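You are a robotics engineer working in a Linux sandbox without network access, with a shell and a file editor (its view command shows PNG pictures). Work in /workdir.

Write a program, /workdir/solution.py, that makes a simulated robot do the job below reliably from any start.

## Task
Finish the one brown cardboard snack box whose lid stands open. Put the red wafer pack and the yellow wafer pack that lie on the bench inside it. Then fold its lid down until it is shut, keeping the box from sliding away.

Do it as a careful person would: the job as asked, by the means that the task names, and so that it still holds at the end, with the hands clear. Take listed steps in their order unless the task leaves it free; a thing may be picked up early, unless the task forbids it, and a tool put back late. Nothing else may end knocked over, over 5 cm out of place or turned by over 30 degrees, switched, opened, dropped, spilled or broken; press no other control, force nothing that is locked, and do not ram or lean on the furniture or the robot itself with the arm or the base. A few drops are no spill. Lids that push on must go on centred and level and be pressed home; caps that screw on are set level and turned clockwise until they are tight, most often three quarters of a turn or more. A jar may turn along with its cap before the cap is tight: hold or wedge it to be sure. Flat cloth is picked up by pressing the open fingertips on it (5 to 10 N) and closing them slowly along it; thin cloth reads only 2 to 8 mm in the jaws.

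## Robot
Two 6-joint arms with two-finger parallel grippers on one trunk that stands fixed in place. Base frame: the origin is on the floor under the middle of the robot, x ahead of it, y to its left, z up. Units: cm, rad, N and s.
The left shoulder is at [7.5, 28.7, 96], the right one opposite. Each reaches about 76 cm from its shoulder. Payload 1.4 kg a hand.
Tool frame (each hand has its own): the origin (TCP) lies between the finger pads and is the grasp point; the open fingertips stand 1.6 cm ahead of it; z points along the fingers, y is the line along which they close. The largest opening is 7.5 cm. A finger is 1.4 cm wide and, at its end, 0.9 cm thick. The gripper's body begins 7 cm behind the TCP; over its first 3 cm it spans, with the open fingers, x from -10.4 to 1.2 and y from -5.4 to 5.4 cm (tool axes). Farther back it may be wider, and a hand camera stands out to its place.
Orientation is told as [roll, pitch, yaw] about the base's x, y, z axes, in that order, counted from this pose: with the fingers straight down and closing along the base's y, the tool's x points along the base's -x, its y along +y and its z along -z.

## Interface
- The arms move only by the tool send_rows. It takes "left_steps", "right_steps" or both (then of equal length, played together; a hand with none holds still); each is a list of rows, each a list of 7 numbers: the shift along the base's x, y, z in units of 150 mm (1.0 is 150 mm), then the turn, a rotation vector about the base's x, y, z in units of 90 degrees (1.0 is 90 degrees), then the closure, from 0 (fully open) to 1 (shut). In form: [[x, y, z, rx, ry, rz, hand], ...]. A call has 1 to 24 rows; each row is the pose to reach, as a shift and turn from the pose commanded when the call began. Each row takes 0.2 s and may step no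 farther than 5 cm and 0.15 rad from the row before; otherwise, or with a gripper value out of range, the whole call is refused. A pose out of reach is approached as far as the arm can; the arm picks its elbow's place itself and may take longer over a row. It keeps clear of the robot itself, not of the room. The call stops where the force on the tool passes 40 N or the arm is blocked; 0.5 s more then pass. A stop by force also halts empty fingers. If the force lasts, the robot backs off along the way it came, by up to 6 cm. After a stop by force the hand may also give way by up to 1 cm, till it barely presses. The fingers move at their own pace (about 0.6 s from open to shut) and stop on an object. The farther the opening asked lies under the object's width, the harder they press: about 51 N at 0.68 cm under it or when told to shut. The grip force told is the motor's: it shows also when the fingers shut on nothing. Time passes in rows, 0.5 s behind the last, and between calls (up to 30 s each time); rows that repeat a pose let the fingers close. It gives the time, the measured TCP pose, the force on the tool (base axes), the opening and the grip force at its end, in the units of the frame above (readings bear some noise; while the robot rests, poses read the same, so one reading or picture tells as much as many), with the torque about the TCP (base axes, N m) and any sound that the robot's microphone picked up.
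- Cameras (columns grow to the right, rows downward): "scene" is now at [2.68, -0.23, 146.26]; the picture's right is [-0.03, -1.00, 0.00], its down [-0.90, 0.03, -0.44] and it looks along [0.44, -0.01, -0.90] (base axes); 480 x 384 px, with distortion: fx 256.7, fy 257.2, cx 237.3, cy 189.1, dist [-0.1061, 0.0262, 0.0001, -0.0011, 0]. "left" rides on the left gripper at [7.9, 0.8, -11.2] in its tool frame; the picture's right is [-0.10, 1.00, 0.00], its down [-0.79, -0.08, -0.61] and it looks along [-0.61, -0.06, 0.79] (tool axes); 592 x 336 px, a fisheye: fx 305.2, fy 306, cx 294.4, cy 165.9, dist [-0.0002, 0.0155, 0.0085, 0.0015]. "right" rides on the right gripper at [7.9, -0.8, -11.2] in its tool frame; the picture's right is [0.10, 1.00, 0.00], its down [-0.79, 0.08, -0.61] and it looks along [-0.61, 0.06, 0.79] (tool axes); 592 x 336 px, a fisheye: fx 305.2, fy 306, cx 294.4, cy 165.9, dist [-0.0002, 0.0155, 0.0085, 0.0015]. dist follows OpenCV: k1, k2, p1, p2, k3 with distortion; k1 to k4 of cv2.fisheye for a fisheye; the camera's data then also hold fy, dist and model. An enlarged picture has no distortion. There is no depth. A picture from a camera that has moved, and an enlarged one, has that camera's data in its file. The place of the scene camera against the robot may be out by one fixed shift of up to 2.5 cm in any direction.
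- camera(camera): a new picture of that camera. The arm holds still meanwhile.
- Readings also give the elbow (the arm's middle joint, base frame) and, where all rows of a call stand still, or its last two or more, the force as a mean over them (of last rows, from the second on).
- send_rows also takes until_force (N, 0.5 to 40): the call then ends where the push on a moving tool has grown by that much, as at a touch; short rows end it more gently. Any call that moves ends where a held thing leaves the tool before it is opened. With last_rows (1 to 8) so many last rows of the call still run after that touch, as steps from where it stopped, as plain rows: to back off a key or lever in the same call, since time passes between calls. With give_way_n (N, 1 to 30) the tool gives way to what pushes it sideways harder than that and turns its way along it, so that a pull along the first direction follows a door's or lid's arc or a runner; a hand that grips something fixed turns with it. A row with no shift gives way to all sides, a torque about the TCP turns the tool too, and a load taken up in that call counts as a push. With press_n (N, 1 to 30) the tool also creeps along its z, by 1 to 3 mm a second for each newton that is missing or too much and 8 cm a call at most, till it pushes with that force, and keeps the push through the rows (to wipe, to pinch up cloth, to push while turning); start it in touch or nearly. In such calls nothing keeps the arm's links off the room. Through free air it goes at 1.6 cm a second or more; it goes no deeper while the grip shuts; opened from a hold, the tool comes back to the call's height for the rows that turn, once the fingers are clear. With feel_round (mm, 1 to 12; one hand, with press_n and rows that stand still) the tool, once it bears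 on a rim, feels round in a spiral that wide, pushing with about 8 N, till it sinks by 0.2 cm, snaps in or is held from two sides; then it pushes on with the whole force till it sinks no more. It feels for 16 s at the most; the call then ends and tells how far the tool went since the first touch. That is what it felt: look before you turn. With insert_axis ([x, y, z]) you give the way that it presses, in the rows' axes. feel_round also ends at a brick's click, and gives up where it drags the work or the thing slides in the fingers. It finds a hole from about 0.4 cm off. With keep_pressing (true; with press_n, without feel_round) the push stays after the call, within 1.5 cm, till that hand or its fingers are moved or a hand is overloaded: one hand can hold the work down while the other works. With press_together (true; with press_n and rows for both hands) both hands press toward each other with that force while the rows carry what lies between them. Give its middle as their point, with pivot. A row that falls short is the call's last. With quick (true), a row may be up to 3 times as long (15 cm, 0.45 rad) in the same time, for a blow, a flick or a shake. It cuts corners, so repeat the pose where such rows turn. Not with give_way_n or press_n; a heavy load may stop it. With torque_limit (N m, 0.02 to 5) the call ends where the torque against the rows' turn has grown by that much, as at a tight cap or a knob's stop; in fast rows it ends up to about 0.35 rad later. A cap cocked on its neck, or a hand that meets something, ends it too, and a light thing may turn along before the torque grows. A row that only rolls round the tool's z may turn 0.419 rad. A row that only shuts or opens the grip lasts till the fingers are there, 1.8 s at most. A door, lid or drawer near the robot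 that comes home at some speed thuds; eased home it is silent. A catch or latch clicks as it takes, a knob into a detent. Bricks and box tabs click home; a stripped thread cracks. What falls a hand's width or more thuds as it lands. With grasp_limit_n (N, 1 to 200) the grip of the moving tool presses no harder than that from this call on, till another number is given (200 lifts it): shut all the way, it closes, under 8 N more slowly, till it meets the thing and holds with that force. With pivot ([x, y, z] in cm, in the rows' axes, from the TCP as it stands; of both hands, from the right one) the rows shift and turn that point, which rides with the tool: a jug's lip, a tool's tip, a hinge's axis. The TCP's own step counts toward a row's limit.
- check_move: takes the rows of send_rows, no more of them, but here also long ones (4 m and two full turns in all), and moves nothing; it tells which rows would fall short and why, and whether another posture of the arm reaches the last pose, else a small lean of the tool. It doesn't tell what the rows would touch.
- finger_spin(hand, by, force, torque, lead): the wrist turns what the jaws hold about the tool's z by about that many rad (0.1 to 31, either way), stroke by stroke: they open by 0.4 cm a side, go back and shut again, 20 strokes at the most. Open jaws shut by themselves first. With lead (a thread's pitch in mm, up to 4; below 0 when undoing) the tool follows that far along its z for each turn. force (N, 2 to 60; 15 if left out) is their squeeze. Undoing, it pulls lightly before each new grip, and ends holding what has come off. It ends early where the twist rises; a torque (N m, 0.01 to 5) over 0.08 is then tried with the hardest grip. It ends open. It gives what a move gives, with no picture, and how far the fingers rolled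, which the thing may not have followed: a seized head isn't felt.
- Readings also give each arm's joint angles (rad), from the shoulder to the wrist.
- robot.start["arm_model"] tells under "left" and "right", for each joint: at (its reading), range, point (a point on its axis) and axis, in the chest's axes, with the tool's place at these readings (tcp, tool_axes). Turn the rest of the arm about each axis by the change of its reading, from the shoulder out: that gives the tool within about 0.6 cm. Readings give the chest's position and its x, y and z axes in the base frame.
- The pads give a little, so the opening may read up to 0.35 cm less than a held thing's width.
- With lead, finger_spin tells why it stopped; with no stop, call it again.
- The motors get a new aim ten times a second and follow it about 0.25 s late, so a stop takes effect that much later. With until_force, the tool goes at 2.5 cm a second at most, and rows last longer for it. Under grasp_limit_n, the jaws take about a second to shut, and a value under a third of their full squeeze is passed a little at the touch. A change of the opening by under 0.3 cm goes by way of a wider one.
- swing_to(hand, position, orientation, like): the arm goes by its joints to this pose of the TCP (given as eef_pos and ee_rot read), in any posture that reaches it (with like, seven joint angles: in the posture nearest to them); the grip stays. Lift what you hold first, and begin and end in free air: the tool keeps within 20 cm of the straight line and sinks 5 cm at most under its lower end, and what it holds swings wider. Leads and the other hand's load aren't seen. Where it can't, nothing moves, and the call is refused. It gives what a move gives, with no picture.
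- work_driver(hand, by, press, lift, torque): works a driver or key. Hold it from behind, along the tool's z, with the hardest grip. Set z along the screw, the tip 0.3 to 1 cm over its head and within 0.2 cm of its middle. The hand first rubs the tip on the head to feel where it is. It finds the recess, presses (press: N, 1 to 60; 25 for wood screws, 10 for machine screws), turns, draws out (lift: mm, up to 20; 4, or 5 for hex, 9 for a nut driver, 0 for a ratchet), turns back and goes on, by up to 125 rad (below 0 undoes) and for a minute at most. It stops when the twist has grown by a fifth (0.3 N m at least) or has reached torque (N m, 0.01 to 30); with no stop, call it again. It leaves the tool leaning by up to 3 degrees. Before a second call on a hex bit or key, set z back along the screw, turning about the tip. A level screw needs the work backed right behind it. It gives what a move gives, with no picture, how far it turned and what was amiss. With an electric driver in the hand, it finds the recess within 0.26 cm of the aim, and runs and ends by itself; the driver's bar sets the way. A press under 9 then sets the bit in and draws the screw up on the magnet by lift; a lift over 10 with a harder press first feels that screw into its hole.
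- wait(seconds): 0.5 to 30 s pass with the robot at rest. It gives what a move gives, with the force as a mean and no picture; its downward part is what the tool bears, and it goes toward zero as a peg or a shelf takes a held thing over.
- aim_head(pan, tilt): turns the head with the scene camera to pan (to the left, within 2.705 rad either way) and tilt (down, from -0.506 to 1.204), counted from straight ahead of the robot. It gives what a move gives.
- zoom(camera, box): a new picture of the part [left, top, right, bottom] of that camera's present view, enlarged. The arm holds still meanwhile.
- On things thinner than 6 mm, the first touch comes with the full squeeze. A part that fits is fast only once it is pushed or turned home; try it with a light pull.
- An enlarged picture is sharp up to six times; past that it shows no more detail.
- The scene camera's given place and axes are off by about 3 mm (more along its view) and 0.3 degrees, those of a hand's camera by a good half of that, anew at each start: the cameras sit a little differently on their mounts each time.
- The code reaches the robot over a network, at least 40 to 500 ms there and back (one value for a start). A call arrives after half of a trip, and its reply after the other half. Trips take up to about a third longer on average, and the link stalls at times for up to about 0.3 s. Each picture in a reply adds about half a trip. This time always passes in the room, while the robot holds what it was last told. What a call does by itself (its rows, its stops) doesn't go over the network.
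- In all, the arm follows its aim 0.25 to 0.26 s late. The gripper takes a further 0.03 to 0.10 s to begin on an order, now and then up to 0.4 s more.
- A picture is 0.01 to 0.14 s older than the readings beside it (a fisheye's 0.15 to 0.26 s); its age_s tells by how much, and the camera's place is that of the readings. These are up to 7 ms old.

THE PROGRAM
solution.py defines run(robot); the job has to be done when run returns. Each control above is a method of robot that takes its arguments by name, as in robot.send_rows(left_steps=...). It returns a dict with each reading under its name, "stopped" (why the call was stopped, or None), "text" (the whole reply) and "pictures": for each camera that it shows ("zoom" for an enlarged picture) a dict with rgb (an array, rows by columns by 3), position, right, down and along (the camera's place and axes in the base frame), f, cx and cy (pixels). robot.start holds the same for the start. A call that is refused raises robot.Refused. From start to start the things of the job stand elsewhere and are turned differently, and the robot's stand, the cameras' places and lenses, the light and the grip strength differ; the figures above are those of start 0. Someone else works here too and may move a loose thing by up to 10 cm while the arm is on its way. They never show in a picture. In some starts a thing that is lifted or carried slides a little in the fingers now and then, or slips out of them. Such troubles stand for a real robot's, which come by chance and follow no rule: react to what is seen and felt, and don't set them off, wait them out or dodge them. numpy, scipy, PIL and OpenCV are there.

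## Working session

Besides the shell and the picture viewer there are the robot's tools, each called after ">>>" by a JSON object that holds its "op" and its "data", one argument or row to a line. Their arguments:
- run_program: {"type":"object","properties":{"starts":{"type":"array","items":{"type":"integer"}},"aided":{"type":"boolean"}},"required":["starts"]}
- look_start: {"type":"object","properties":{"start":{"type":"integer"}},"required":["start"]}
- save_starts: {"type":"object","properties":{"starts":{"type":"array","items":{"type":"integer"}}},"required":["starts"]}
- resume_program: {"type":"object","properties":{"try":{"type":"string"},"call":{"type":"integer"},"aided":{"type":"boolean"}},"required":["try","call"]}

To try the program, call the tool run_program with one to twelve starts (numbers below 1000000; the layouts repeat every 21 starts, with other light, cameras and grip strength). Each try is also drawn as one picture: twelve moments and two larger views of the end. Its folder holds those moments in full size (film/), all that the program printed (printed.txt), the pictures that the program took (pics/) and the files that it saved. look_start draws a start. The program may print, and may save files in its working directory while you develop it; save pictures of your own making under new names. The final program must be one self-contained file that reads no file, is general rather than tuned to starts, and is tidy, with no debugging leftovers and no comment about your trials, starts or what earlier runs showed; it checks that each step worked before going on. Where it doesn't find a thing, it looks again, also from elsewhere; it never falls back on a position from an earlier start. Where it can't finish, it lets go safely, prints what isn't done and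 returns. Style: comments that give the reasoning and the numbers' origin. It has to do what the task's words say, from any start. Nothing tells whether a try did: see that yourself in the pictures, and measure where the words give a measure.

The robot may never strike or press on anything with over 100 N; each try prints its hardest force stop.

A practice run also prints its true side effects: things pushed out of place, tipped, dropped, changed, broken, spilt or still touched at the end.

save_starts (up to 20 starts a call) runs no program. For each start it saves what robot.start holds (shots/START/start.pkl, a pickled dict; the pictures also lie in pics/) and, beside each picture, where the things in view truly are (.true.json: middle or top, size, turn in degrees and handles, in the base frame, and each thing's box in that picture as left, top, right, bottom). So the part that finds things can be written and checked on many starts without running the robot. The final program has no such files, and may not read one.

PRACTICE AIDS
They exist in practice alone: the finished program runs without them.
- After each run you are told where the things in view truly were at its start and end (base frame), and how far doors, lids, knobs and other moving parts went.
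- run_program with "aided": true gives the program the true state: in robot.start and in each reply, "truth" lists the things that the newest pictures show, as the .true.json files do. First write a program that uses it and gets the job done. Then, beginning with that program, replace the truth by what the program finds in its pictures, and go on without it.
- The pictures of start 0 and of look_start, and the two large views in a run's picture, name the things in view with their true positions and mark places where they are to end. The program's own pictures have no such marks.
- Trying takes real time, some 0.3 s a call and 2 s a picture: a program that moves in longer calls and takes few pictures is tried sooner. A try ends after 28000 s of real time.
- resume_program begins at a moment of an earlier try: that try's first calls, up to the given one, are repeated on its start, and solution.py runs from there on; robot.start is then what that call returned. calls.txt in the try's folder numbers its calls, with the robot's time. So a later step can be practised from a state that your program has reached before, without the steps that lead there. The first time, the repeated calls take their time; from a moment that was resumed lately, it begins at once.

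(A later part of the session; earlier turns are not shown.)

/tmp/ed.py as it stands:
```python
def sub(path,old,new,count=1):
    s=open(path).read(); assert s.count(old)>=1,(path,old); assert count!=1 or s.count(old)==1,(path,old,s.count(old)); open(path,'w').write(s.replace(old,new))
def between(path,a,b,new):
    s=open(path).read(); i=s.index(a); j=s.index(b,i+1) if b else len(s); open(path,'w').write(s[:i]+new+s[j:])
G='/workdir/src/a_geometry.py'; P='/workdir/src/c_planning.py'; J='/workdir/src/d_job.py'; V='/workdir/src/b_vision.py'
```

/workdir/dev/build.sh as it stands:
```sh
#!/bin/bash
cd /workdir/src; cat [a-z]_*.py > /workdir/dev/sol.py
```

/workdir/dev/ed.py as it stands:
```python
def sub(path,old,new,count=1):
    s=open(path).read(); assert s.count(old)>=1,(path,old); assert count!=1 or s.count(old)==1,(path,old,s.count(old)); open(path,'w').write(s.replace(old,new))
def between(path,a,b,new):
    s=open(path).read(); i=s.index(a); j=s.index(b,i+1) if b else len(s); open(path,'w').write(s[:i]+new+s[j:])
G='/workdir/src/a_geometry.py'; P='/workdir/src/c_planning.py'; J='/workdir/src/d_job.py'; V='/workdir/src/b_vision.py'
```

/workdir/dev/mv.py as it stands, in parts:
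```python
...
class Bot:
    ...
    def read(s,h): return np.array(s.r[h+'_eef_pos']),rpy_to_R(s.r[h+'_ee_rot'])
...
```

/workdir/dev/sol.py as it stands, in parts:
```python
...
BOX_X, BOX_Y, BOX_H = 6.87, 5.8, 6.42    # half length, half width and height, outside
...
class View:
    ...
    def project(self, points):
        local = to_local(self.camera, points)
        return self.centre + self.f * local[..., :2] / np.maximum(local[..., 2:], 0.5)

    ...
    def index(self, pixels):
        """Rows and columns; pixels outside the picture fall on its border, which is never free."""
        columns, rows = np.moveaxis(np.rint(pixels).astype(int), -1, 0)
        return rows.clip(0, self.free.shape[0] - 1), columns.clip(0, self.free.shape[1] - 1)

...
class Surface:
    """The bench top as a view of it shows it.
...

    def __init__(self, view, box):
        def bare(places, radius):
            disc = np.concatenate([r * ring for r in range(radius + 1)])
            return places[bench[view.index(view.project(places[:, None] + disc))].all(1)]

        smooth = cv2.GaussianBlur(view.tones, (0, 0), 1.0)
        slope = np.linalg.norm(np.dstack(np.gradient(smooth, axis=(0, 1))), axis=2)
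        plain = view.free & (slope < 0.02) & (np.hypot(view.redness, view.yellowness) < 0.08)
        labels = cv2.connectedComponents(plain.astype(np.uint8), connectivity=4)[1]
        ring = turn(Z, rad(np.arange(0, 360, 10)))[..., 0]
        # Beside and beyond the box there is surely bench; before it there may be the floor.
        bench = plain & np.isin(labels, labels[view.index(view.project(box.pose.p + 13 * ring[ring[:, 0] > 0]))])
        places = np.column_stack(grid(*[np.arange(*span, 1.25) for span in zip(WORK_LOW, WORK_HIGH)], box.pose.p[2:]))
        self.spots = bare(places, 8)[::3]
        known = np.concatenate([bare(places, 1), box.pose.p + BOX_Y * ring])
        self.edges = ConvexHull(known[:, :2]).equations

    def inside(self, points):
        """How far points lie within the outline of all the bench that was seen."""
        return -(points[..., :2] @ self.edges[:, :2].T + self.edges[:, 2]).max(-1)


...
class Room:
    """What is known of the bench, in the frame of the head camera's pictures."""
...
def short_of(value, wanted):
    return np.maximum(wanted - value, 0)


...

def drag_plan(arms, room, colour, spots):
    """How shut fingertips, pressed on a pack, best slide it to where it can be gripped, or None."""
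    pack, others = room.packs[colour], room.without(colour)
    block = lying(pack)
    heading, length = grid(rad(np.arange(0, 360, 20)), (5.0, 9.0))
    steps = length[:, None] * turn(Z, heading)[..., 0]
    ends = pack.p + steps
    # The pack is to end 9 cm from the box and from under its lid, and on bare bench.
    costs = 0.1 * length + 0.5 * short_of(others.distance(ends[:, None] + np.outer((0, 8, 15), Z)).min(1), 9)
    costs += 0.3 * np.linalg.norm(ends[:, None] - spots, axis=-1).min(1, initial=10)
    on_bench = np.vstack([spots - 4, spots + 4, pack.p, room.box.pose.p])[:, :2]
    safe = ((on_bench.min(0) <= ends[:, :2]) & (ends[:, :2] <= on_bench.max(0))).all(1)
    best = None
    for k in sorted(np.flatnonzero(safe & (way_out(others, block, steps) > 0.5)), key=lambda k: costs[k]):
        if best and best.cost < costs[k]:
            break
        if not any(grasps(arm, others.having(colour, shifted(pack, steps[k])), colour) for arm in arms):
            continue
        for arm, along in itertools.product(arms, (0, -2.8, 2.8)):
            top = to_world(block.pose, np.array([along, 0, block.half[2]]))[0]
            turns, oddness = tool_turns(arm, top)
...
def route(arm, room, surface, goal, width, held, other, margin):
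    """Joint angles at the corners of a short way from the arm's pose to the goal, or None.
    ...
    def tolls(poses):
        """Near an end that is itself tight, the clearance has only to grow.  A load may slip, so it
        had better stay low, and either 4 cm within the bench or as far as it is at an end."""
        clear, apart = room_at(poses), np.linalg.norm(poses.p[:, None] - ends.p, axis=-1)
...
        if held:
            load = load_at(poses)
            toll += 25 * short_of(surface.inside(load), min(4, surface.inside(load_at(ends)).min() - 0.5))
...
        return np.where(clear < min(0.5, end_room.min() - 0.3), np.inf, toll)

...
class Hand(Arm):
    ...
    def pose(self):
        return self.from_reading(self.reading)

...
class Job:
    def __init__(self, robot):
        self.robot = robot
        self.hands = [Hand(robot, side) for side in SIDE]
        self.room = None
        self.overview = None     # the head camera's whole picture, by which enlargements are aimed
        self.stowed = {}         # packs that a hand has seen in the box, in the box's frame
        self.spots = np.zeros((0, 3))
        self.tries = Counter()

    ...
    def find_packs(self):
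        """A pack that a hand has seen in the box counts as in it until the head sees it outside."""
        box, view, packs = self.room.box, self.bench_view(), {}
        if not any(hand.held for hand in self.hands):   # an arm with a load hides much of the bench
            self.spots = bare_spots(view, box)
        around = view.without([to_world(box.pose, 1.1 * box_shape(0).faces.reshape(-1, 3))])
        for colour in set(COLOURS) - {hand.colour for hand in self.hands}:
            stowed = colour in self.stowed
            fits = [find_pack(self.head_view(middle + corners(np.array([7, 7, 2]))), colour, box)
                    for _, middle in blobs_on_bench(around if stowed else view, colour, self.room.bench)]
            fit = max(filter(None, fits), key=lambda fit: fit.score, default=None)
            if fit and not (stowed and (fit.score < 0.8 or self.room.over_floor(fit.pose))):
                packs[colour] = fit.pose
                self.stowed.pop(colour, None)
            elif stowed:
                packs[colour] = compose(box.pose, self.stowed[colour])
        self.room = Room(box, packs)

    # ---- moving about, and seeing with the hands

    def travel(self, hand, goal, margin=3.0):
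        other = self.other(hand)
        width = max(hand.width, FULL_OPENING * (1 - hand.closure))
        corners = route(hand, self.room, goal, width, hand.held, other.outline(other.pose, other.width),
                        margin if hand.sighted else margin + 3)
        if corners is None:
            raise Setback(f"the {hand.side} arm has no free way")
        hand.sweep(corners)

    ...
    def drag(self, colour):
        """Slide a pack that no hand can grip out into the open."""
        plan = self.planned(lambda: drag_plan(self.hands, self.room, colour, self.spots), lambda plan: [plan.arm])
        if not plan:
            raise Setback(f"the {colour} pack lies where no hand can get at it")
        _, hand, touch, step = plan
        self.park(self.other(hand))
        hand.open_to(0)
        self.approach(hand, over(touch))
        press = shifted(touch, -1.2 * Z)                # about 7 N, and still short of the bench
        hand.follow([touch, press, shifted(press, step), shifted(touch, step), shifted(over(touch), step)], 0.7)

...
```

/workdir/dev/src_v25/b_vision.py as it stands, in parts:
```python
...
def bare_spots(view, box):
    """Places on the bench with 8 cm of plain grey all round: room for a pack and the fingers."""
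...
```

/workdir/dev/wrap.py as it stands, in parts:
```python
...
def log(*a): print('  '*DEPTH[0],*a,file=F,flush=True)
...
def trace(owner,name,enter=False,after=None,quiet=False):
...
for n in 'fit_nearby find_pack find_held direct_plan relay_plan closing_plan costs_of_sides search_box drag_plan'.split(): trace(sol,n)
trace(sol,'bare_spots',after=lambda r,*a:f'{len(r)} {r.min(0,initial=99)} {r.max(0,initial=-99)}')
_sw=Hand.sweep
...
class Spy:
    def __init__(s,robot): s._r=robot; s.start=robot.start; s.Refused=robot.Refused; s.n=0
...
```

```bash
cd /workdir/dev; export OMP_NUM_THREADS=1 OPENBLAS_NUM_THREADS=1; python3 - <<'E'
from ed import *
sub(P,'''        toll = 60 * short_of(clear, np.minimum(margin, (end_room + 0.2 * apart).min(1)))
''','''        lack = short_of(clear, np.minimum(margin, (end_room + 0.2 * apart).min(1)))
        toll = 40 * lack * (1 + lack)
''')
sub(V,'def __init__(self, view, box):\n        def bare','def __init__(self, view, box, packs):\n        def bare')
sub(V,'''        bench = plain & np.isin(labels, labels[view.index(view.project(box.pose.p + 13 * ring[ring[:, 0] > 0]))])
''','''        seeds = box.pose.p + np.multiply.outer((13, 22), ring[ring[:, 0] > 0])
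        bench = plain & np.isin(labels, labels[view.index(view.project(seeds))])
''')
sub(V,'known = np.concatenate([bare(places, 1), box.pose.p + BOX_Y * ring])','known = np.vstack([bare(places, 1), box.pose.p + BOX_Y * ring, *(pack.p for pack in packs)])')
sub(J,'''        if not any(hand.held for hand in self.hands):   # an arm with a load hides much of the bench
            self.spots = bare_spots(view, box)
''','')
sub(J,'''        self.room = Room(box, packs)
''','''        self.room = Room(box, packs)
        if not any(hand.held for hand in self.hands):   # an arm with a load hides much of the bench
            self.surface = Surface(view, box, packs.values())
''')
sub(J,'''        self.spots = np.zeros((0, 3))
''','')
sub(J,'''        self.room = None
''','''        self.room = self.surface = None
''')
sub(J,'route(hand, self.room, goal,','route(hand, self.room, self.surface, goal,')
sub(J,'drag_plan(self.hands, self.room, colour, self.spots)','drag_plan(self.hands, self.room, colour, self.surface)')
sub(J,'self.spots','self.surface.spots',2)
sub(P,'def drag_plan(arms, room, colour, spots):','def drag_plan(arms, room, colour, surface):')
sub(P,'''ends[:, None] - spots, axis=-1).min(1, initial=10)
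    on_bench = np.vstack([spots - 4, spots + 4, pack.p, room.box.pose.p])[:, :2]
    safe = ((on_bench.min(0) <= ends[:, :2]) & (ends[:, :2] <= on_bench.max(0))).all(1)
''','''ends[:, None] - surface.spots, axis=-1).min(1, initial=10)
    safe = surface.inside(ends) > min(3, surface.inside(pack.p))
''')
s=open('wrap.py').read()
s=s.replace("trace(sol,'bare_spots',after=lambda r,*a:f'{len(r)} {r.min(0,initial=99)} {r.max(0,initial=-99)}')","""_si=Surface.__init__
def _sinit(s,*a): _si(s,*a); r=s.spots; log('surface',len(r),r.min(0,initial=99),r.max(0,initial=-99))
Surface.__init__=_sinit""")
open('wrap.py','w').write(s)
E
bash build.sh; python3 -c "import wrap"; time timeout 500 python3 t23.py; grep -n "spots" ../src/*.py
```

```text
0r:h16,l48,e8,c2.7,n4,t8  0y:h14,l36,e5,c3.7,n3,t3  1r:h14,l46,e-4,c2.5,n5,t3  1y:h13,l24,e7,c3.3,n3,t2  2r:h23,l44,e3,c2.3,n5,t10  2y:h15,l33,e4,c2.8,n4,t3  3r:h14,l30,e10,c3.3,n3,t1  3y:h26,l54,e-1,c1.9,n6,t4  4r:h24,l44,e3,c2.5,n5,t8  4y:h14,l26,e4,c3.0,n5,t1  5r:h25,l74,e4,c2.6,n4,t4  5y:h11,l28,e4,c2.6,n3,t1  6r:h14,l29,e9,c3.9,n3,t2  6y:h21,l59,e6,c2.5,n5,t5  7r:h20,l66,e4,c2.7,n5,t5  7y:h12,l29,e4,c2.6,n4,t5  8r:h11,l32,e4,c2.6,n3,t0  8y:h25,l73,e7,c2.5,n4,t3  9r:h27,l70,e7,c2.5,n4,t8  9y:h14,l23,e9,c3.9,n3,t0  10r:h23,l63,e4,c2.5,n5,t8  10y:h11,l22,e12,c2.6,n3,t1  11r:h11,l27,e3,c3.2,n3,t0  11y:h13,l50,e4,c2.9,n5,t3  12r:h16,l71,e3,c1.9,n5,t22  12y:h12,l30,e3,c3.3,n3,t1  13r:h15,l41,e3,c2.4,n5,t5  13y:h11,l38,e1,c2.9,n3,t3  14r:h12,l24,e-0,c2.7,n4,t1  14y:h20,l49,e2,c2.6,n4,t3  15r:h19,l46,e3,c2.3,n4,t4  15y:h15,l41,e4,c2.3,n4,t3  16r:h14,l34,e7,c3.0,n3,t1  16y:h21,l61,e4,c1.7,n5,t3  17y:h11,l19,e15,c2.8,n3,t0  18r:h12,l43,e9,c3.2,n3,t1  18y:h13,l26,e12,c2.8,n4,t1  19r:h26,l57,e5,c2.8,n5,t8  19y:h12,l36,e4,c2.3,n4,t2  20r:h16,l38,e3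,c2.7,n5,t4  20y:h13,l29,e9,c2.4,n3,t3
../src/b_vision.py:170:        spots = (pixels[:, None, None] + steps[:, None, None] * normals[:, None, None]
../src/b_vision.py:172:        tones = cv2.remap(self.tones, spots.reshape(len(pixels), -1, 2).astype(np.float32), None,
../src/b_vision.py:173:                          cv2.INTER_LINEAR, borderMode=cv2.BORDER_REPLICATE).reshape(*spots.shape[:3], 3)
../src/b_vision.py:450:    spots: places with 8 cm of plain grey all round, which is room for a pack and the fingers.
../src/b_vision.py:467:        self.spots = bare(places, 8)[::3]
../src/c_planning.py:203:    spots = [(x, s * y, 0) for s in (-1, 1) for y in (2.1, 2.5, 2.9) for x in (-0.8, 0, 0.8)]
../src/c_planning.py:204:    spots += [(s * x, 0, 90) for s in (-1, 1) for x in (2.2, 2.7, 3.2, 3.7)]
../src/c_planning.py:205:    spots += [(0, y, 0) for y in (-1.4, 0, 1.4)] + [(x, 0, 90) for x in (-1.4, 0, 1.4)]
../src/c_planning.py:206:    spots += [(0, 0, yaw) for yaw in (-45, -20, 20, 45)]
../src/c_planning.py:207:    x, y, yaw = np.array(spots, float).T
../src/c_planning.py:316:def relay_plan(arms, room, colour, spots, side_costs, bound=np.inf):
../src/c_planning.py:317:    """The cheapest way to move a pack to one of the spots, from which one grip takes it in, or None."""
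../src/c_planning.py:319:    k, skew = grid(np.arange(len(spots)), rad([0, -20, 20, -40, 40]))
../src/c_planning.py:325:        laid = Pose(spots[k] + PACK[2] * Z, turn(Z, second.heading(spots[k].T) + skew))
../src/c_planning.py:337:                        bound, best = totals[i], Plan(totals[i], grasp, Pose(spots[k[i]], laid.R[i]))
../src/c_planning.py:341:def grip_plan(arms, room, colour, spots, side_costs):
../src/c_planning.py:343:    return relay_plan(arms, room, colour, spots, side_costs, plan.cost if plan else np.inf) or plan
../src/c_planning.py:367:    costs += 0.3 * np.linalg.norm(ends[:, None] - surface.spots, axis=-1).min(1, initial=10)
../src/d_job.py:485:        places = sorted(self.surface.spots, key=lambda place: np.linalg.norm(place - pack.p))[:60:3]
../src/d_job.py:497:            plan = self.planned(lambda: grip_plan(self.hands, self.room, colour, self.surface.spots, side_costs),
real	1m17.483s
user	2m15.064s
sys	0m15.559s
```

```bash
cd /workdir; wc -l src/*.py; cat dev/scenarios.json; ls runs | tail -5; cat solution.py
```

```text
  231 src/a_geometry.py
  473 src/b_vision.py
  605 src/c_planning.py
  615 src/d_job.py
 1924 total
[]026_start56
027_start113
027_start50
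027_start71
027_start92
import sys; sys.path.insert(0,'/workdir/dev')
from wrap import run
```

```bash
cd /workdir; cat src/c_planning.py
```

```text
# -------------------------------------------------------------------------------- planning

GRIP_OPENING = 6.2       # about 1 cm on either side of a pack
RELEASE_GAP = 0.9        # the jaws part by this much to let go: there is little room in the box
HOVER = 7.0              # a hand looks at a pack from this far back along its fingers
ENTRY = BOX_H + 2.3      # a pack comes in from this height: over the walls even if the arm sags
SAFE_FALL = 14.0         # a load that slips out from no higher than this comes to no harm
RELAY_COST = 4.0         # plans are rated in cm of drop; a second grip is worth so much
STAND = 26.0             # from this x on the hand is clear of the robot's stand, as check_move tells
SHUT_FINGERS = finger_points(0, 0.4) - TIP
SCATTER = np.random.default_rng(0).normal(0, 0.22, (150, 6))     # in rad: about 10 cm at the hand

Grasp = namedtuple("Grasp", "cost arm pose lift")
Plan = namedtuple("Plan", "cost grasp spot")
Drag = namedtuple("Drag", "cost arm touch step")
Release = namedtuple("Release", "cost pose entry landing")


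class Room:
    """What is known of the bench, in the frame of the head camera's pictures."""

    def __init__(self, box, packs):
        self.box, self.packs = box, packs
        self.bench = box.pose.p[2]

    def without(self, colour):
        return Room(self.box, {c: pack for c, pack in self.packs.items() if c != colour})

    def having(self, colour, pack):
        return Room(self.box, {**self.packs, colour: pack})

    def with_lid(self, angle):
        return Room(Box(self.box.pose, angle), self.packs)

    def in_box(self, pack):
        """Whether the pack lies between the walls and leaves the lid room to shut."""
        points = to_local(self.box.pose, to_world(pack, corners(PACK)))
        return bool((np.abs(points).max(0) < [BOX_X + 0.6, BOX_Y + 0.6, BOX_H]).all())

    def over_floor(self, pack):
        return bool((np.abs(to_local(self.box.pose, pack.p)[:2]) < [BOX_X, BOX_Y]).all())

    def distance(self, points):
        """From the box and the packs; the bench is left to the caller.  The lid gets a wider berth,
        since a graze from above drags it far open."""
        return np.minimum.reduce([wall_distance(self.box, points), lid_distance(self.box, points) - 0.5]
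                                 + [block_distance(lying(a), points) for a in self.packs.values()])


class Arm:
    """An arm and the errors of its readings: slack in its joints, and a shift to the room's frame."""

    def __init__(self, side):
        self.side = side
        self.shift, self.slack = np.zeros(3), np.zeros(6)

    def bent(self, pose, by):
        q = joints_for(self.side, pose)[0]
        return compose(arm_at(self.side, q + by)[0], compose(invert(arm_at(self.side, q)[0]), pose))

    def to_reading(self, pose):
        return self.bent(shifted(pose, -self.shift), -self.slack)

    def from_reading(self, pose):
        return shifted(self.bent(pose, self.slack), self.shift)

    def joints(self, pose):
        return joints_for(self.side, shifted(pose, -self.shift))[0]

    def tool(self, q):
        return shifted(arm_at(self.side, q)[0], self.shift)

    def reach(self, pose):
        """The cm of stretch to spare; 0.05 rad left in a joint counts as 1 cm."""
        q, stretch = joints_for(self.side, shifted(pose, -self.shift))
        return np.minimum(stretch, 20 * np.minimum(q - self.slack - LOWEST, HIGHEST + self.slack - q).min(-1))

    def heading(self, point):
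        return np.arctan2(point[1] - SIDE[self.side] * BASE[1], point[0] - BASE[0])

    def balls(self, pose):
        """Centres and radii of the balls that cover the arm and the hand but for its fingers."""
        _, centres, radii = arm_at(self.side, self.joints(pose))
        return (np.concatenate([to_world(pose, PALM[:, :3]), centres + self.shift], -2),
                np.concatenate([PALM[:, 3], radii]))

    def outline(self, pose, width):
        """The same with a few balls more for the fingers: to keep the two arms apart."""
        centres, radii = self.balls(pose)
        fingers = np.array([(x, s * (width / 2 + 0.5), z) for s in (-1, 1)
                            for x, z in ((0, 0.5), (-1.3, -2), (-1, -5), (-4, -4.5), (-7.5, -5.8))])
        return (np.concatenate([centres, to_world(pose, fingers)], -2),
                np.concatenate([radii, np.full(len(fingers), 1.9)]))

    def clearance(self, room, pose, width, held=None):
        """How far the arm and its load are from the things.  Fingers and load may near the bench."""
        points = finger_points(width)
        if held is not None:
            points = np.concatenate([points, block_points(held)])
        centres, radii = self.balls(pose)
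        rest = np.minimum(room.distance(centres), centres[..., 2] - room.bench) - radii
        return np.minimum(room.distance(to_world(pose, points)).min(-1), rest.min(-1))


def block_points(block):
    """Points on the four long edges of a block."""
    along, across, up = grid(np.linspace(-1, 1, 11), (-1, 1), (-1, 1))
    return to_world(block.pose, np.column_stack([along, across, up]) * block.half)


def low_points(width, held=None):
    """The points of the tool that can come nearest to the bench: fingertips and load."""
    tips = np.array([(x, s * (width / 2 + t), TIP[2])
                     for x in FINGER[-1, 1:3] for s in (-1, 1) for t in (0, FINGER[-1, 3])])
    return tips if held is None else np.concatenate([tips, to_world(held.pose, corners(held.half))])


def gap_between(a, b):
    """The least distance between two sets of balls, of which the first may be a stack."""
    apart = np.linalg.norm(a[0][..., :, None, :] - b[0], axis=-1) - a[1][:, None] - b[1]
    return apart.min((-2, -1))


def short_of(value, wanted):
    return np.maximum(wanted - value, 0)


def backed(pose, by):
    return shifted(pose, -by * pose.R[..., 2])


def seat_after(grasp, pack):
    """The pack's pose in the tool's frame, once the jaws have centred it and swung it along them."""
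    length, across = pack.R[:, 0], grasp.R[:, 1]
    swing = -np.arctan(length @ across / (np.cross(Z, length) @ across))
    local = compose(invert(grasp), Pose(pack.p, turn(Z, swing) @ pack.R))
    return Pose(local.p * [1, 0, 1], local.R)


def gripped(seat):
    """A held pack as a block with its y across the jaws and its z on the side of the palm."""
    across = 1 + np.abs(seat.R[1, 1:]).argmax()
    x, z = seat.R[:, 0], seat.R[:, 3 - across]
    z = z * np.sign(z @ (WRIST - 8 * X))
    return Block(Pose(seat.p, np.column_stack([x, np.cross(z, x), z])), PACK[[0, across, 3 - across]])


def way_out(room, block, steps):
    """The least room that a block has on its way, past the little that it may have at its start."""
    points = block_points(block)
    owed = short_of(room.distance(points).min(), 0.8)
    return np.minimum.reduce([room.distance(points + t * steps[:, None]).min(-1) + owed for t in (0.33, 0.67, 1)])


def grasps(arm, room, colour):
    """Grips across the pack's width, cheapest first.

    Pitching the hand along the pack costs the grip nothing, up to 44 degrees, where the camera
    nears the bench.  Rolling or skewing it worsens the grip and is only done to gain reach or room:
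    at 15 degrees of roll the upper fingertip still meets the pack's side.
    """
    block, others = lying(room.packs[colour]), room.without(colour)
    flip, pitch, roll, skew, offset = grid((0, 180), (0, 10, 20, 28, 36, 44), (-15, -10, -5, 0, 5, 10, 15),
                                           (-28, -14, 0, 14, 28), (0, -1.5, 1.5, -3, 3))
    heading = np.arctan2(-block.pose.R[0, 1], block.pose.R[1, 1])
    R = turn(Z, heading + rad(flip + skew)) @ turn(X, rad(roll)) @ turn(Y, -rad(pitch)) @ DOWN
    # The pads' middle, 0.8 cm behind the tips, goes over the pack, the lowest tip 0.35 cm over its
    # underside.
    middle = block.pose.p + np.outer(offset * np.cos(rad(flip)), block.pose.R[:, 0])
    p = middle - 0.5 * apply(R, TIP)
    p[:, 2] += middle[:, 2] - block.half[2] + 0.35 - to_world(Pose(p, R), low_points(GRIP_OPENING))[..., 2].min(-1)
    reach = np.minimum(arm.reach(Pose(p, R)), arm.reach(backed(Pose(p, R), HOVER)))
    cost = (roll / 8) ** 2 + (skew / 12) ** 2 + 0.15 * offset**2 + 0.5 * short_of(44, pitch + 4) / 4
    index = np.flatnonzero(reach > 0.7)
    if not len(index):
        return []
    poses, reach = take(Pose(p, R), index), reach[index]
    # The way down must be free, and so must the jaws' way as they shut, lest they take a wall along.
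    clear = np.minimum.reduce([arm.clearance(others, backed(poses, t * HOVER), GRIP_OPENING) for t in (0, 0.5, 1)]
                              + [arm.clearance(others, poses, width) for width in np.arange(2 * block.half[1], 6, 1.1)])
    # The pack goes up, or back along the fingers, which spares the arm's reach, or between the two.
    steps = [5.0 * unit(share * Z - (1 - share) * poses.R[..., 2]) for share in (1, 0.5, 0)]
    costs = []
    for step in steps:
        lifted = shifted(poses, step)
        spare = np.minimum(reach, arm.reach(lifted))
        room_left = np.minimum.reduce([clear, arm.clearance(others, lifted, GRIP_OPENING), way_out(others, block, step)])
        costs.append(np.where((spare > 0.7) & (room_left > 0.2),
                              cost[index] + 0.4 * short_of(spare, 2.0) + 1.5 * short_of(room_left, 1.5), np.inf))
    lift, cost = np.argmin(costs, 0), np.min(costs, 0)
    return [Grasp(cost[k], arm, take(poses, k), steps[lift[k]][k]) for k in np.argsort(cost) if cost[k] < np.inf]


def box_landings(room, half, side_costs):
    """Places in the box for a pack, as arrays of x, y, yaw, cost.

    Two packs fit side by side either way round.  The first is to leave room for the second;
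    side_costs tells what each of its four places makes the second one cost.  Where the hand cannot
    get there, one pack goes on top of the other: 4 cm of the box's 6.4.
    """
    spots = [(x, s * y, 0) for s in (-1, 1) for y in (2.1, 2.5, 2.9) for x in (-0.8, 0, 0.8)]
    spots += [(s * x, 0, 90) for s in (-1, 1) for x in (2.2, 2.7, 3.2, 3.7)]
    spots += [(0, y, 0) for y in (-1.4, 0, 1.4)] + [(x, 0, 90) for x in (-1.4, 0, 1.4)]
    spots += [(0, 0, yaw) for yaw in (-45, -20, 20, 45)]
    x, y, yaw = np.array(spots, float).T
    cost = 0.1 * np.abs(x) * (yaw == 0)
    inside = [pack for pack in room.packs.values() if room.in_box(pack)]
    if inside:
        landed = compose(room.box.pose, Pose(np.column_stack([x, y, 0 * x + FLOOR + 1]), turn(Z, rad(yaw))))
        outline = to_world(landed, block_points(Block(Pose(0 * Z, np.eye(3)), half * [1, 1, 0])))
        gap = block_distance(lying(inside[0]), outline).min(-1)
        cost += np.where(gap < 0.1, 3.0, short_of(gap, 0.7))
    else:
        left = np.where(yaw == 0, ROOM_Y + np.abs(y), ROOM_X + np.abs(x)) - half[1]
        beside = (left > 5.3) & np.isin(yaw, (0, 90)) & (np.hypot(x, y) > 2)
        side = np.where(yaw == 0, y > 0, 2 + (x > 0))
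        cost += np.where(beside, short_of(left, 6.6) + np.asarray(side_costs)[side], 6.0)
    return x, y, rad(yaw), cost


def best_release(arm, room, held, frame, landings, bound=np.inf):
    """The pose from which the held pack drops least into one of the landings, or None.

    The pack may be let go tilted: it then flops about its lowest corner.  It is raised until the
    hand has room.
    """
    x, y, yaw, cost = landings
    k, flip, pitch, roll = grid(np.arange(len(x)), (0, np.pi), (-48, -33, -20, -10, 0, 10, 20, 33, 48),
                                np.arange(-32, 33, 8))
    flat = frame.R @ turn(Z, yaw[k] + flip)
    R = flat @ turn(Y, rad(pitch)) @ turn(X, rad(roll))
    lowest = held.half * np.column_stack([np.sign(pitch), -np.sign(roll), -np.ones(len(k))])
    middle = to_world(frame, np.column_stack([x[k], y[k], 0 * x[k]])) + apply(flat - R, lowest) * [1, 1, 0]
    poses = compose(Pose(middle, R), invert(held.pose))
    width = 2 * held.half[1] + RELEASE_GAP
    rise = frame.p[2] + FLOOR + 0.2 - to_world(poses, low_points(width, held))[..., 2].min(-1)
    poses = shifted(poses, rise[:, None] * Z)
    cost = cost[k] + rise - held.half[2] + 0.5 * (pitch / 15) ** 2 + 0.8 * (roll / 25) ** 2
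    entries = shifted(poses, ENTRY * Z)
    reach = np.minimum(arm.reach(poses), arm.reach(entries))
    cost = np.where(reach > 0.7, cost + 0.4 * short_of(reach, 2.0), np.inf)
    # Heights and poses are tried in the order of their cost before the clearance is known, until
    # none can beat the best.
    heights = np.arange(0, BOX_H - 1, 0.5)
    costs = cost[:, None] + heights + 0.5 * short_of(2.5, heights)
    order = np.argsort(costs, axis=None)
    best = None
    for first in range(0, min(len(order), 6000), 150):
        i, h = np.unravel_index(order[first:first + 150], costs.shape)
        if not costs[i[0], h[0]] < bound:
            break
        raised = shifted(take(poses, i), heights[h, None] * Z)
        clear = arm.clearance(room, raised, width, held)
        for j in np.flatnonzero(clear > 0.3):
            if costs[i[j], h[j]] + 2.5 * short_of(clear[j], 0.8) < bound:
                pose, entry = take(raised, j), take(entries, i[j])
                way = Pose(np.linspace(pose.p, entry.p, 6), np.tile(pose.R, (6, 1, 1)))
                least = arm.clearance(room, way, width, held).min()
                total = costs[i[j], h[j]] + 2.5 * short_of(least, 0.8)
                if least > 0.3 and total < bound:
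                    spot = k[i[j]]
                    bound, best = total, Release(total, pose, entry, (x[spot], y[spot], yaw[spot]))
    return best


def release_in_box(arm, room, held, side_costs=(0, 0, 0, 0), bound=np.inf):
    return best_release(arm, room, held, room.box.pose, box_landings(room, held.half, side_costs), bound)


def direct_plan(arms, room, colour, side_costs=(0, 0, 0, 0), bound=np.inf):
    """The cheapest way to take a pack into the box with one grip, or None."""
    best, tried = None, set()
    for grasp in sorted((g for arm in arms for g in grasps(arm, room, colour)), key=lambda g: g.cost):
        held = gripped(seat_after(grasp.pose, room.packs[colour]))
        along, swing, roll = held.pose.p @ held.pose.R[:, 0], held.pose.R[2, 0], held.pose.R[1, 2]
        kind = grasp.arm.side, round(along / 1.5), round(np.arcsin(swing) / 0.15), round(roll / 0.2)
        if grasp.cost < bound and kind not in tried:    # grips that hold the pack alike end alike
            tried.add(kind)
            release = release_in_box(grasp.arm, room.without(colour), held, side_costs, bound - grasp.cost)
            if release:
                bound = grasp.cost + release.cost
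                best = Plan(bound, grasp, None)
    return best


def ideal_grips(arms, room):
    """For each arm, the pack as it is held in a plain, fully pitched grip, a little behind its middle."""
    R = turn(Y, -rad(44)) @ DOWN
    grasp = Pose(np.array([-1.5, 0, 0.1]), R)
    return [(arm, gripped(seat_after(grasp, Pose(0 * Z, np.eye(3))))) for arm in arms]
< truncated lines 293-346 >
...m, point):
    """Many orientations for a hand that works near the point, and what their oddness costs."""
    swing, pitch, spin = grid(np.arange(-90, 91, 15), np.arange(10, 81, 10), np.arange(-100, 101, 25))
    R = turn(Z, arm.heading(point) + rad(swing)) @ turn(Y, -rad(pitch))
    R = R @ turn(Z, rad(spin - swing * np.cos(rad(pitch)))) @ DOWN
    return R, 0.5 * (spin / 90) ** 2 + 0.5 * (swing / 80) ** 2


def over(touch):
    return shifted(backed(touch, 3.0), Z)


def drag_plan(arms, room, colour, surface):
    """How shut fingertips, pressed on a pack, best slide it to where it can be gripped, or None."""
    pack, others = room.packs[colour], room.without(colour)
    block = lying(pack)
    heading, length = grid(rad(np.arange(0, 360, 20)), (5.0, 9.0))
    steps = length[:, None] * turn(Z, heading)[..., 0]
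    ends = pack.p + steps
    # The pack is to end 9 cm from the box and from under its lid, and on bare bench.
    costs = 0.1 * length + 0.5 * short_of(others.distance(ends[:, None] + np.outer((0, 8, 15), Z)).min(1), 9)
    costs += 0.3 * np.linalg.norm(ends[:, None] - surface.spots, axis=-1).min(1, initial=10)
    safe = surface.inside(ends) > min(3, surface.inside(pack.p))
    best = None
    for k in sorted(np.flatnonzero(safe & (way_out(others, block, steps) > 0.5)), key=lambda k: costs[k]):
        if best and best.cost < costs[k]:
            break
        if not any(grasps(arm, others.having(colour, shifted(pack, steps[k])), colour) for arm in arms):
            continue
        for arm, along in itertools.product(arms, (0, -2.8, 2.8)):
            top = to_world(block.pose, np.array([along, 0, block.half[2]]))[0]
            turns, oddness = tool_turns(arm, top)
            touches = Pose(top - apply(turns, TIP), turns)
            way = [shifted(pose, t * steps[k]) for pose in (touches, over(touches)) for t in (0, 0.5, 1)]
            reach = np.minimum.reduce([arm.reach(poses) for poses in way])
            tips_first = (SHUT_FINGERS @ turns[:, 2].T).min(0) > -0.6
            index = np.flatnonzero((reach > 0.7) & tips_first)
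            if len(index):
                clear = np.minimum.reduce([arm.clearance(others, take(poses, index), 0) for poses in way])
                totals = np.where(clear > 0.5, costs[k] + 0.2 * abs(along) + oddness[index] + short_of(clear, 2)
                                  + short_of(reach[index], 2) + turns[index, 2, 2] + 1, np.inf)
                if totals.min() < (best.cost if best else np.inf):
                    best = Drag(totals.min(), arm, take(touches, index[totals.argmin()]), steps[k])
    return best


def box_looks(arm, room, margin):
    """Poses from which the hand's camera sees the box and as much of its floor as may be, best
    first and well apart.  The fingers leave the view free up to 25 degrees off the tool's z, and a
    lid nearer than 15 cm would fill it."""
    target = room.box.pose.p + 5 * Z
    swing, pitch, spin, off, distance = grid((-25, 0, 25), (0, 12, 24, 36, 48), (-80, -40, 0, 40, 80),
                                             (8, 16), (26, 31, 36))
    R = turn(Z, arm.heading(target) + rad(swing)) @ turn(Y, -rad(pitch)) @ turn(Z, rad(spin)) @ DOWN
    eyes = target - distance[:, None] * apply(R @ turn(Y, -rad(off)), Z)
    poses = Pose(eyes - apply(R, CAMERA), R)
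    index = np.flatnonzero(arm.reach(poses) > 2)
    index = index[arm.clearance(room, take(poses, index), FULL_OPENING) > margin]
    floor = np.column_stack(grid(np.linspace(-5.5, 5.5, 6), np.linspace(-4.5, 4.5, 6), [2.0]))
    faces = box_shape(room.box.lid).faces
    costs = [4 * hidden(to_local(room.box.pose, eyes[k]), floor, faces).mean() + distance[k] / 15
             + short_of(lid_distance(room.box, eyes[k]), 15) / 5
             + abs(spin[k]) / 100 + abs(swing[k]) / 80 + abs(off[k] - 16) / 40 for k in index]
    chosen = []
    for k in index[np.argsort(costs)]:
        if len(chosen) < 3 and all(np.linalg.norm(eyes[k] - eyes[j]) > 7 for j in chosen):
            chosen.append(k)
    return [take(poses, k) for k in chosen]


def route(arm, room, surface, goal, width, held, other, margin):
    """Joint angles at the corners of a short way from the arm's pose to the goal, or None.

    The corners are chosen among places round both ends and postures scattered between them.
    Between corners the joints turn evenly, which stays within reach.  other: the other arm's balls.
    """
    def places_round(pose):
        level = [0 * Z, *(6 * turn(Z, arm.heading(pose.p) + rad(np.arange(0, 360, 45)))[..., 0])]
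        steps = [step + up * Z for step in level + [-2.3 * level[1]] for up in (0, 5, 10, 16, 23)]
        steps += [-back * pose.R[:, 2] for back in (4, 9)]
        poses = Pose(pose.p + np.array(steps), np.tile(pose.R, (len(steps), 1, 1)))
        return arm.joints(take(poses, (arm.reach(poses) > 0.3) | (np.arange(len(steps)) == 0)))

    def room_at(poses):
        """The clearance, with 1 cm more asked over the bench, for what else lies there."""
        height = to_world(poses, low_points(width, held))[..., 2].min(-1) - room.bench
        return np.minimum.reduce([arm.clearance(room, poses, width, held), height - 1,
                                  gap_between(arm.outline(poses, width), other) - 1])

    def load_at(poses):
        return to_world(poses, held.pose.p)[:, 0]

    def tolls(poses):
        """Near an end that is itself tight, the clearance has only to grow.  A load may slip, so it
        had better stay low, and either 4 cm within the bench or as far as it is at an end."""
        clear, apart = room_at(poses), np.linalg.norm(poses.p[:, None] - ends.p, axis=-1)
        lack = short_of(clear, np.minimum(margin, (end_room + 0.2 * apart).min(1)))
        toll = 40 * lack * (1 + lack)
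        if held:
            load = load_at(poses)
            toll += 25 * short_of(surface.inside(load), min(4, surface.inside(load_at(ends)).min() - 0.5))
            toll += 5 * short_of(room.bench + SAFE_FALL, load[:, 2])
        return np.where(clear < min(0.5, end_room.min() - 0.3), np.inf, toll)

    first, last = places_round(arm.pose), places_round(goal)[::-1]
    ends = arm.tool(np.array([first[0], last[-1]]))
    end_room = room_at(ends)
    poses = arm.tool(np.linspace(first[0], last[-1], len(SCATTER)) + SCATTER)
    if held:                                            # more places, with the load low round the box
        ring = room.box.pose.p + (13 + 12 * np.abs(SCATTER[:, :1])) * turn(Z, 20 * SCATTER[:, 1])[..., 0]
        low = shifted(poses, ring + (ENTRY + 3 + 8 * SCATTER[:, 2:3]) * Z - load_at(poses))
        poses = Pose(*map(np.concatenate, zip(poses, low)))
    q = arm.joints(take(poses, (arm.reach(poses) > 1) & (poses.p[:, 0] > STAND)))
    q = np.concatenate([first, q, last])
    places = arm.tool(q)
    lengths = np.maximum(np.linalg.norm(places.p[:, None] - places.p, axis=-1), 12 * np.abs(q[:, None] - q).max(-1))
    # A corner counts as 4 cm, and a load is kept low.
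    heights = load_at(places)[:, 2] - room.bench if held else np.zeros(len(q))
    costs, at_corners = 4 + lengths * (1 + 0.02 * (heights[:, None] + heights)), tolls(places)
    known, checked = costs + np.maximum(at_corners[:, None], at_corners), set()
    # The cheapest way by what is known is checked, until one turns out as good as it seemed.  Where
    # one does not, the middles of all legs from its corners are checked too.
    best, bound = None, np.inf
    while len(checked) < 3000:
        hoped, previous = dijkstra(known, indices=0, return_predecessors=True)
        if not 1.15 * hoped[-1] < bound:
            break
        way = [len(q) - 1]
        while way[0]:
            way.insert(0, previous[way[0]])
        for a, b in set(zip(way, way[1:])) - checked:
            checked |= {(a, b), (b, a)}
            between = arm.tool(np.linspace(q[a], q[b], 2 + int(lengths[a, b] / 1.8)))
            known[a, b] = known[b, a] = costs[a, b] + tolls(between).max()
        if known[way[:-1], way[1:]].sum() < bound:
            best, bound = q[way], known[way[:-1], way[1:]].sum()
        for a in set(way) - checked if 1.15 * hoped[-1] < bound else ():
            checked.add(a)
            known[a] = known[:, a] = np.maximum(known[a], costs[a] + tolls(arm.tool((q[a] + q) / 2)))
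    return best


Closing = namedtuple("Closing", "cost pusher R touch angles holder stop leave")

# The lid is pushed to from behind with shut fingers.  Places for their tips, along the hinge and
# away from it: well out for leverage, but about 2 cm inside the edges.  Those at the sides serve a lid
# that leans away from the robot, which a hand can only hook from the side.
TOUCHES = [(0, 9.4)] + [(s * x, r) for x, r in ((2.5, 9.4), (4.7, 9.2), (4.7, 7.0), (5.3, 5.5)) for s in (-1, 1)]


def push_poses(box, R, touch, angles):
    """Tool poses that hold the lid at these angles, and the slant of the touch at each.

    Where the tips cannot lie on the lid, the fingers' side bears on its edge and pushes askew.
    """
    lid = compose(box.pose, lid_frame(angles))
    x, y, z = np.moveaxis(SHUT_FINGERS @ (R.T @ lid.R), -1, 0)
    beyond = np.maximum(np.abs(x + touch[0]) - LID_X, touch[1] - y - LID_LENGTH)
    rise, more = (np.where(beyond < grown, -z, 0).max(-1) for grown in (0, 1))
    tips = np.column_stack([touch[0] + 0 * rise, -touch[1] + 0 * rise, rise])
    return Pose(lid.p + apply(lid.R, tips) - R @ TIP, np.tile(R, (len(angles), 1, 1))), np.arctan(more - rise)


def way_behind(box, first, slant):
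    """The two poses by which the fingers get to the first push: back along them, and off the touch."""
    normal, along = compose(box.pose, lid_frame(box.lid)).R[:, 2], first.R[:, 2]
    outward = unit(normal * (along @ normal) - along + 1e-9)
    behind = shifted(first, 1.8 * (np.cos(slant) * normal + np.sin(slant) * outward))
    return backed(behind, 5.0), behind


def pushes(arm, room, angles):
    """The best ways for an arm to push the lid through the angles, as (cost, R, touch, poses)."""
    turns, oddness = tool_turns(arm, room.box.pose.p)
    lid, options = compose(room.box.pose, lid_frame(angles[[0, -1]])), []
    for touch in TOUCHES:
        # The last push had better go down the fingers than across them.
        costs = oddness + 0.2 * abs(touch[0]) + 0.3 * (9.4 - touch[1]) + 2 * short_of(-turns[:, 2, 2], 0.75)
        first, last = (Pose(tip - apply(turns, TIP), turns)
                       for tip in to_world(lid, np.array([[touch[0], -touch[1], 1.5]]))[:, 0])
        for k in np.flatnonzero(np.minimum(arm.reach(first), arm.reach(last)) > 0.5):
            slant = np.degrees(push_poses(room.box, turns[k], touch, angles[:1])[1][0])
            # With friction at about 0.5, a push more than 63 degrees askew would jam.
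            if slant < 58:
                options.append((costs[k] + (short_of(20, slant) / 20) ** 2, turns[k], touch))
    chosen = []
    for cost, R, touch in sorted(options, key=lambda option: option[0]):
        poses, slants = push_poses(room.box, R, touch, angles)
        before = stack(way_behind(room.box, take(poses, 0), slants[0]))
        reach = min(arm.reach(poses).min(), arm.reach(before).min())
        if reach > 0.5 and arm.clearance(room, before, 0).min() > 0.4:
            centres, radii = arm.balls(poses)
            clear = min((np.minimum(room.with_lid(angle).distance(at), at[:, 2] - room.bench) - radii).min()
                        for angle, at in zip(angles, centres))
            if clear > 0.5:
                chosen.append((cost + short_of(clear, 2) + short_of(reach, 2), R, touch, poses))
                if len(chosen) == 40:
                    break
    return chosen


def before_stop(box, stop):
    return shifted(stop, 2.0 * (Z - stop.R[..., 2] - box.pose.R[:, 1]))


def stops(arm, room, angles):
    """Poses with shut fingers against the middle of the front wall, as (cost, pose, at how many of
    the angles the lid is clear of the hand)."""
    box, fingers = room.box, finger_points(0)
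    turns, oddness = tool_turns(arm, box.pose.p - BOX_Y * box.pose.R[:, 1])
    seen = (fingers - TIP) @ np.swapaxes(turns, -1, -2) @ box.pose.R
    # The tips stand 2 cm high: over anything flat on the bench and under the lid's flap.
    ahead = np.where(seen[..., 2] < BOX_H - 2, seen[..., 1], 0).max(1)
    tips = np.column_stack([0 * ahead, -BOX_Y - ahead, 2 + 0 * ahead])
    poses = Pose(to_world(box.pose, tips) - apply(turns, TIP), turns)
    reach = np.minimum(arm.reach(poses), arm.reach(before_stop(box, poses)))
    costs = oddness + short_of(reach, 2) + ahead
    chosen = []
    for k in sorted(np.flatnonzero(reach > 0.5), key=lambda k: costs[k]):
        pose = take(poses, k)
        (centres, radii), points = arm.balls(pose), to_world(pose, fingers)
        clear = (np.minimum(room.distance(centres), centres[:, 2] - room.bench) - radii).min()
        if clear > 1.2 and points[:, 2].min() > room.bench + 1.2:
            free = [min(lid_distance(lid, points).min(), (lid_distance(lid, centres) - radii).min()) > 0.9
                    for lid in (Box(box.pose, angle) for angle in angles)]
            chosen.append((costs[k] + short_of(clear, 3), pose, (free + [False]).index(False)))
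            if len(chosen) == 60:
                break
    return chosen


def closing_plan(arms, room, end):
    """Which hand pushes the lid to the angle end and how, and how the other stops the box, or None.

    The push drives the box forward while the lid is upright and hardly at all under 50 degrees.
    The holder stays as long as there is room for it: up to the angle with the index leave.
    """
    angles = np.linspace(room.box.lid, end, 2 + int((room.box.lid - end) / rad(9)))
    best = None
    for pusher, holder in (arms, arms[::-1]):
        ways = pushes(pusher, room, angles)
        holds = [(*stop, holder.outline(stop[1], 0)) for stop in stops(holder, room, angles)] if ways else []
        for cost, R, touch, poses in ways:
            options = [Closing(cost + 2 + np.degrees(angles[0]) / 5, pusher, R, touch, angles, None, None, 0)]
            sweep = pusher.outline(poses, 0)
            for more, stop, count, balls in holds:
                if best is None or cost + more < best.cost:
                    leave = ((gap_between(sweep, balls) > 2.5)[:count].tolist() + [False]).index(False) - 1
                    if leave > 0:
                        left = np.degrees(angles[leave] - end)
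                        options.append(Closing(cost + more + left / 30 + short_of(50, left) / 4,
                                               pusher, R, touch, angles, holder, stop, leave))
            best = min(options + ([best] if best else []), key=lambda option: option.cost)
    return best


def stroke_plan(arms, room):
    """All the way if a hand can, else to 45 degrees, from where a second stroke is easy."""
    plan = closing_plan(arms, room, 0)
    return plan if plan or room.box.lid < rad(70) else closing_plan(arms, room, rad(45))
```

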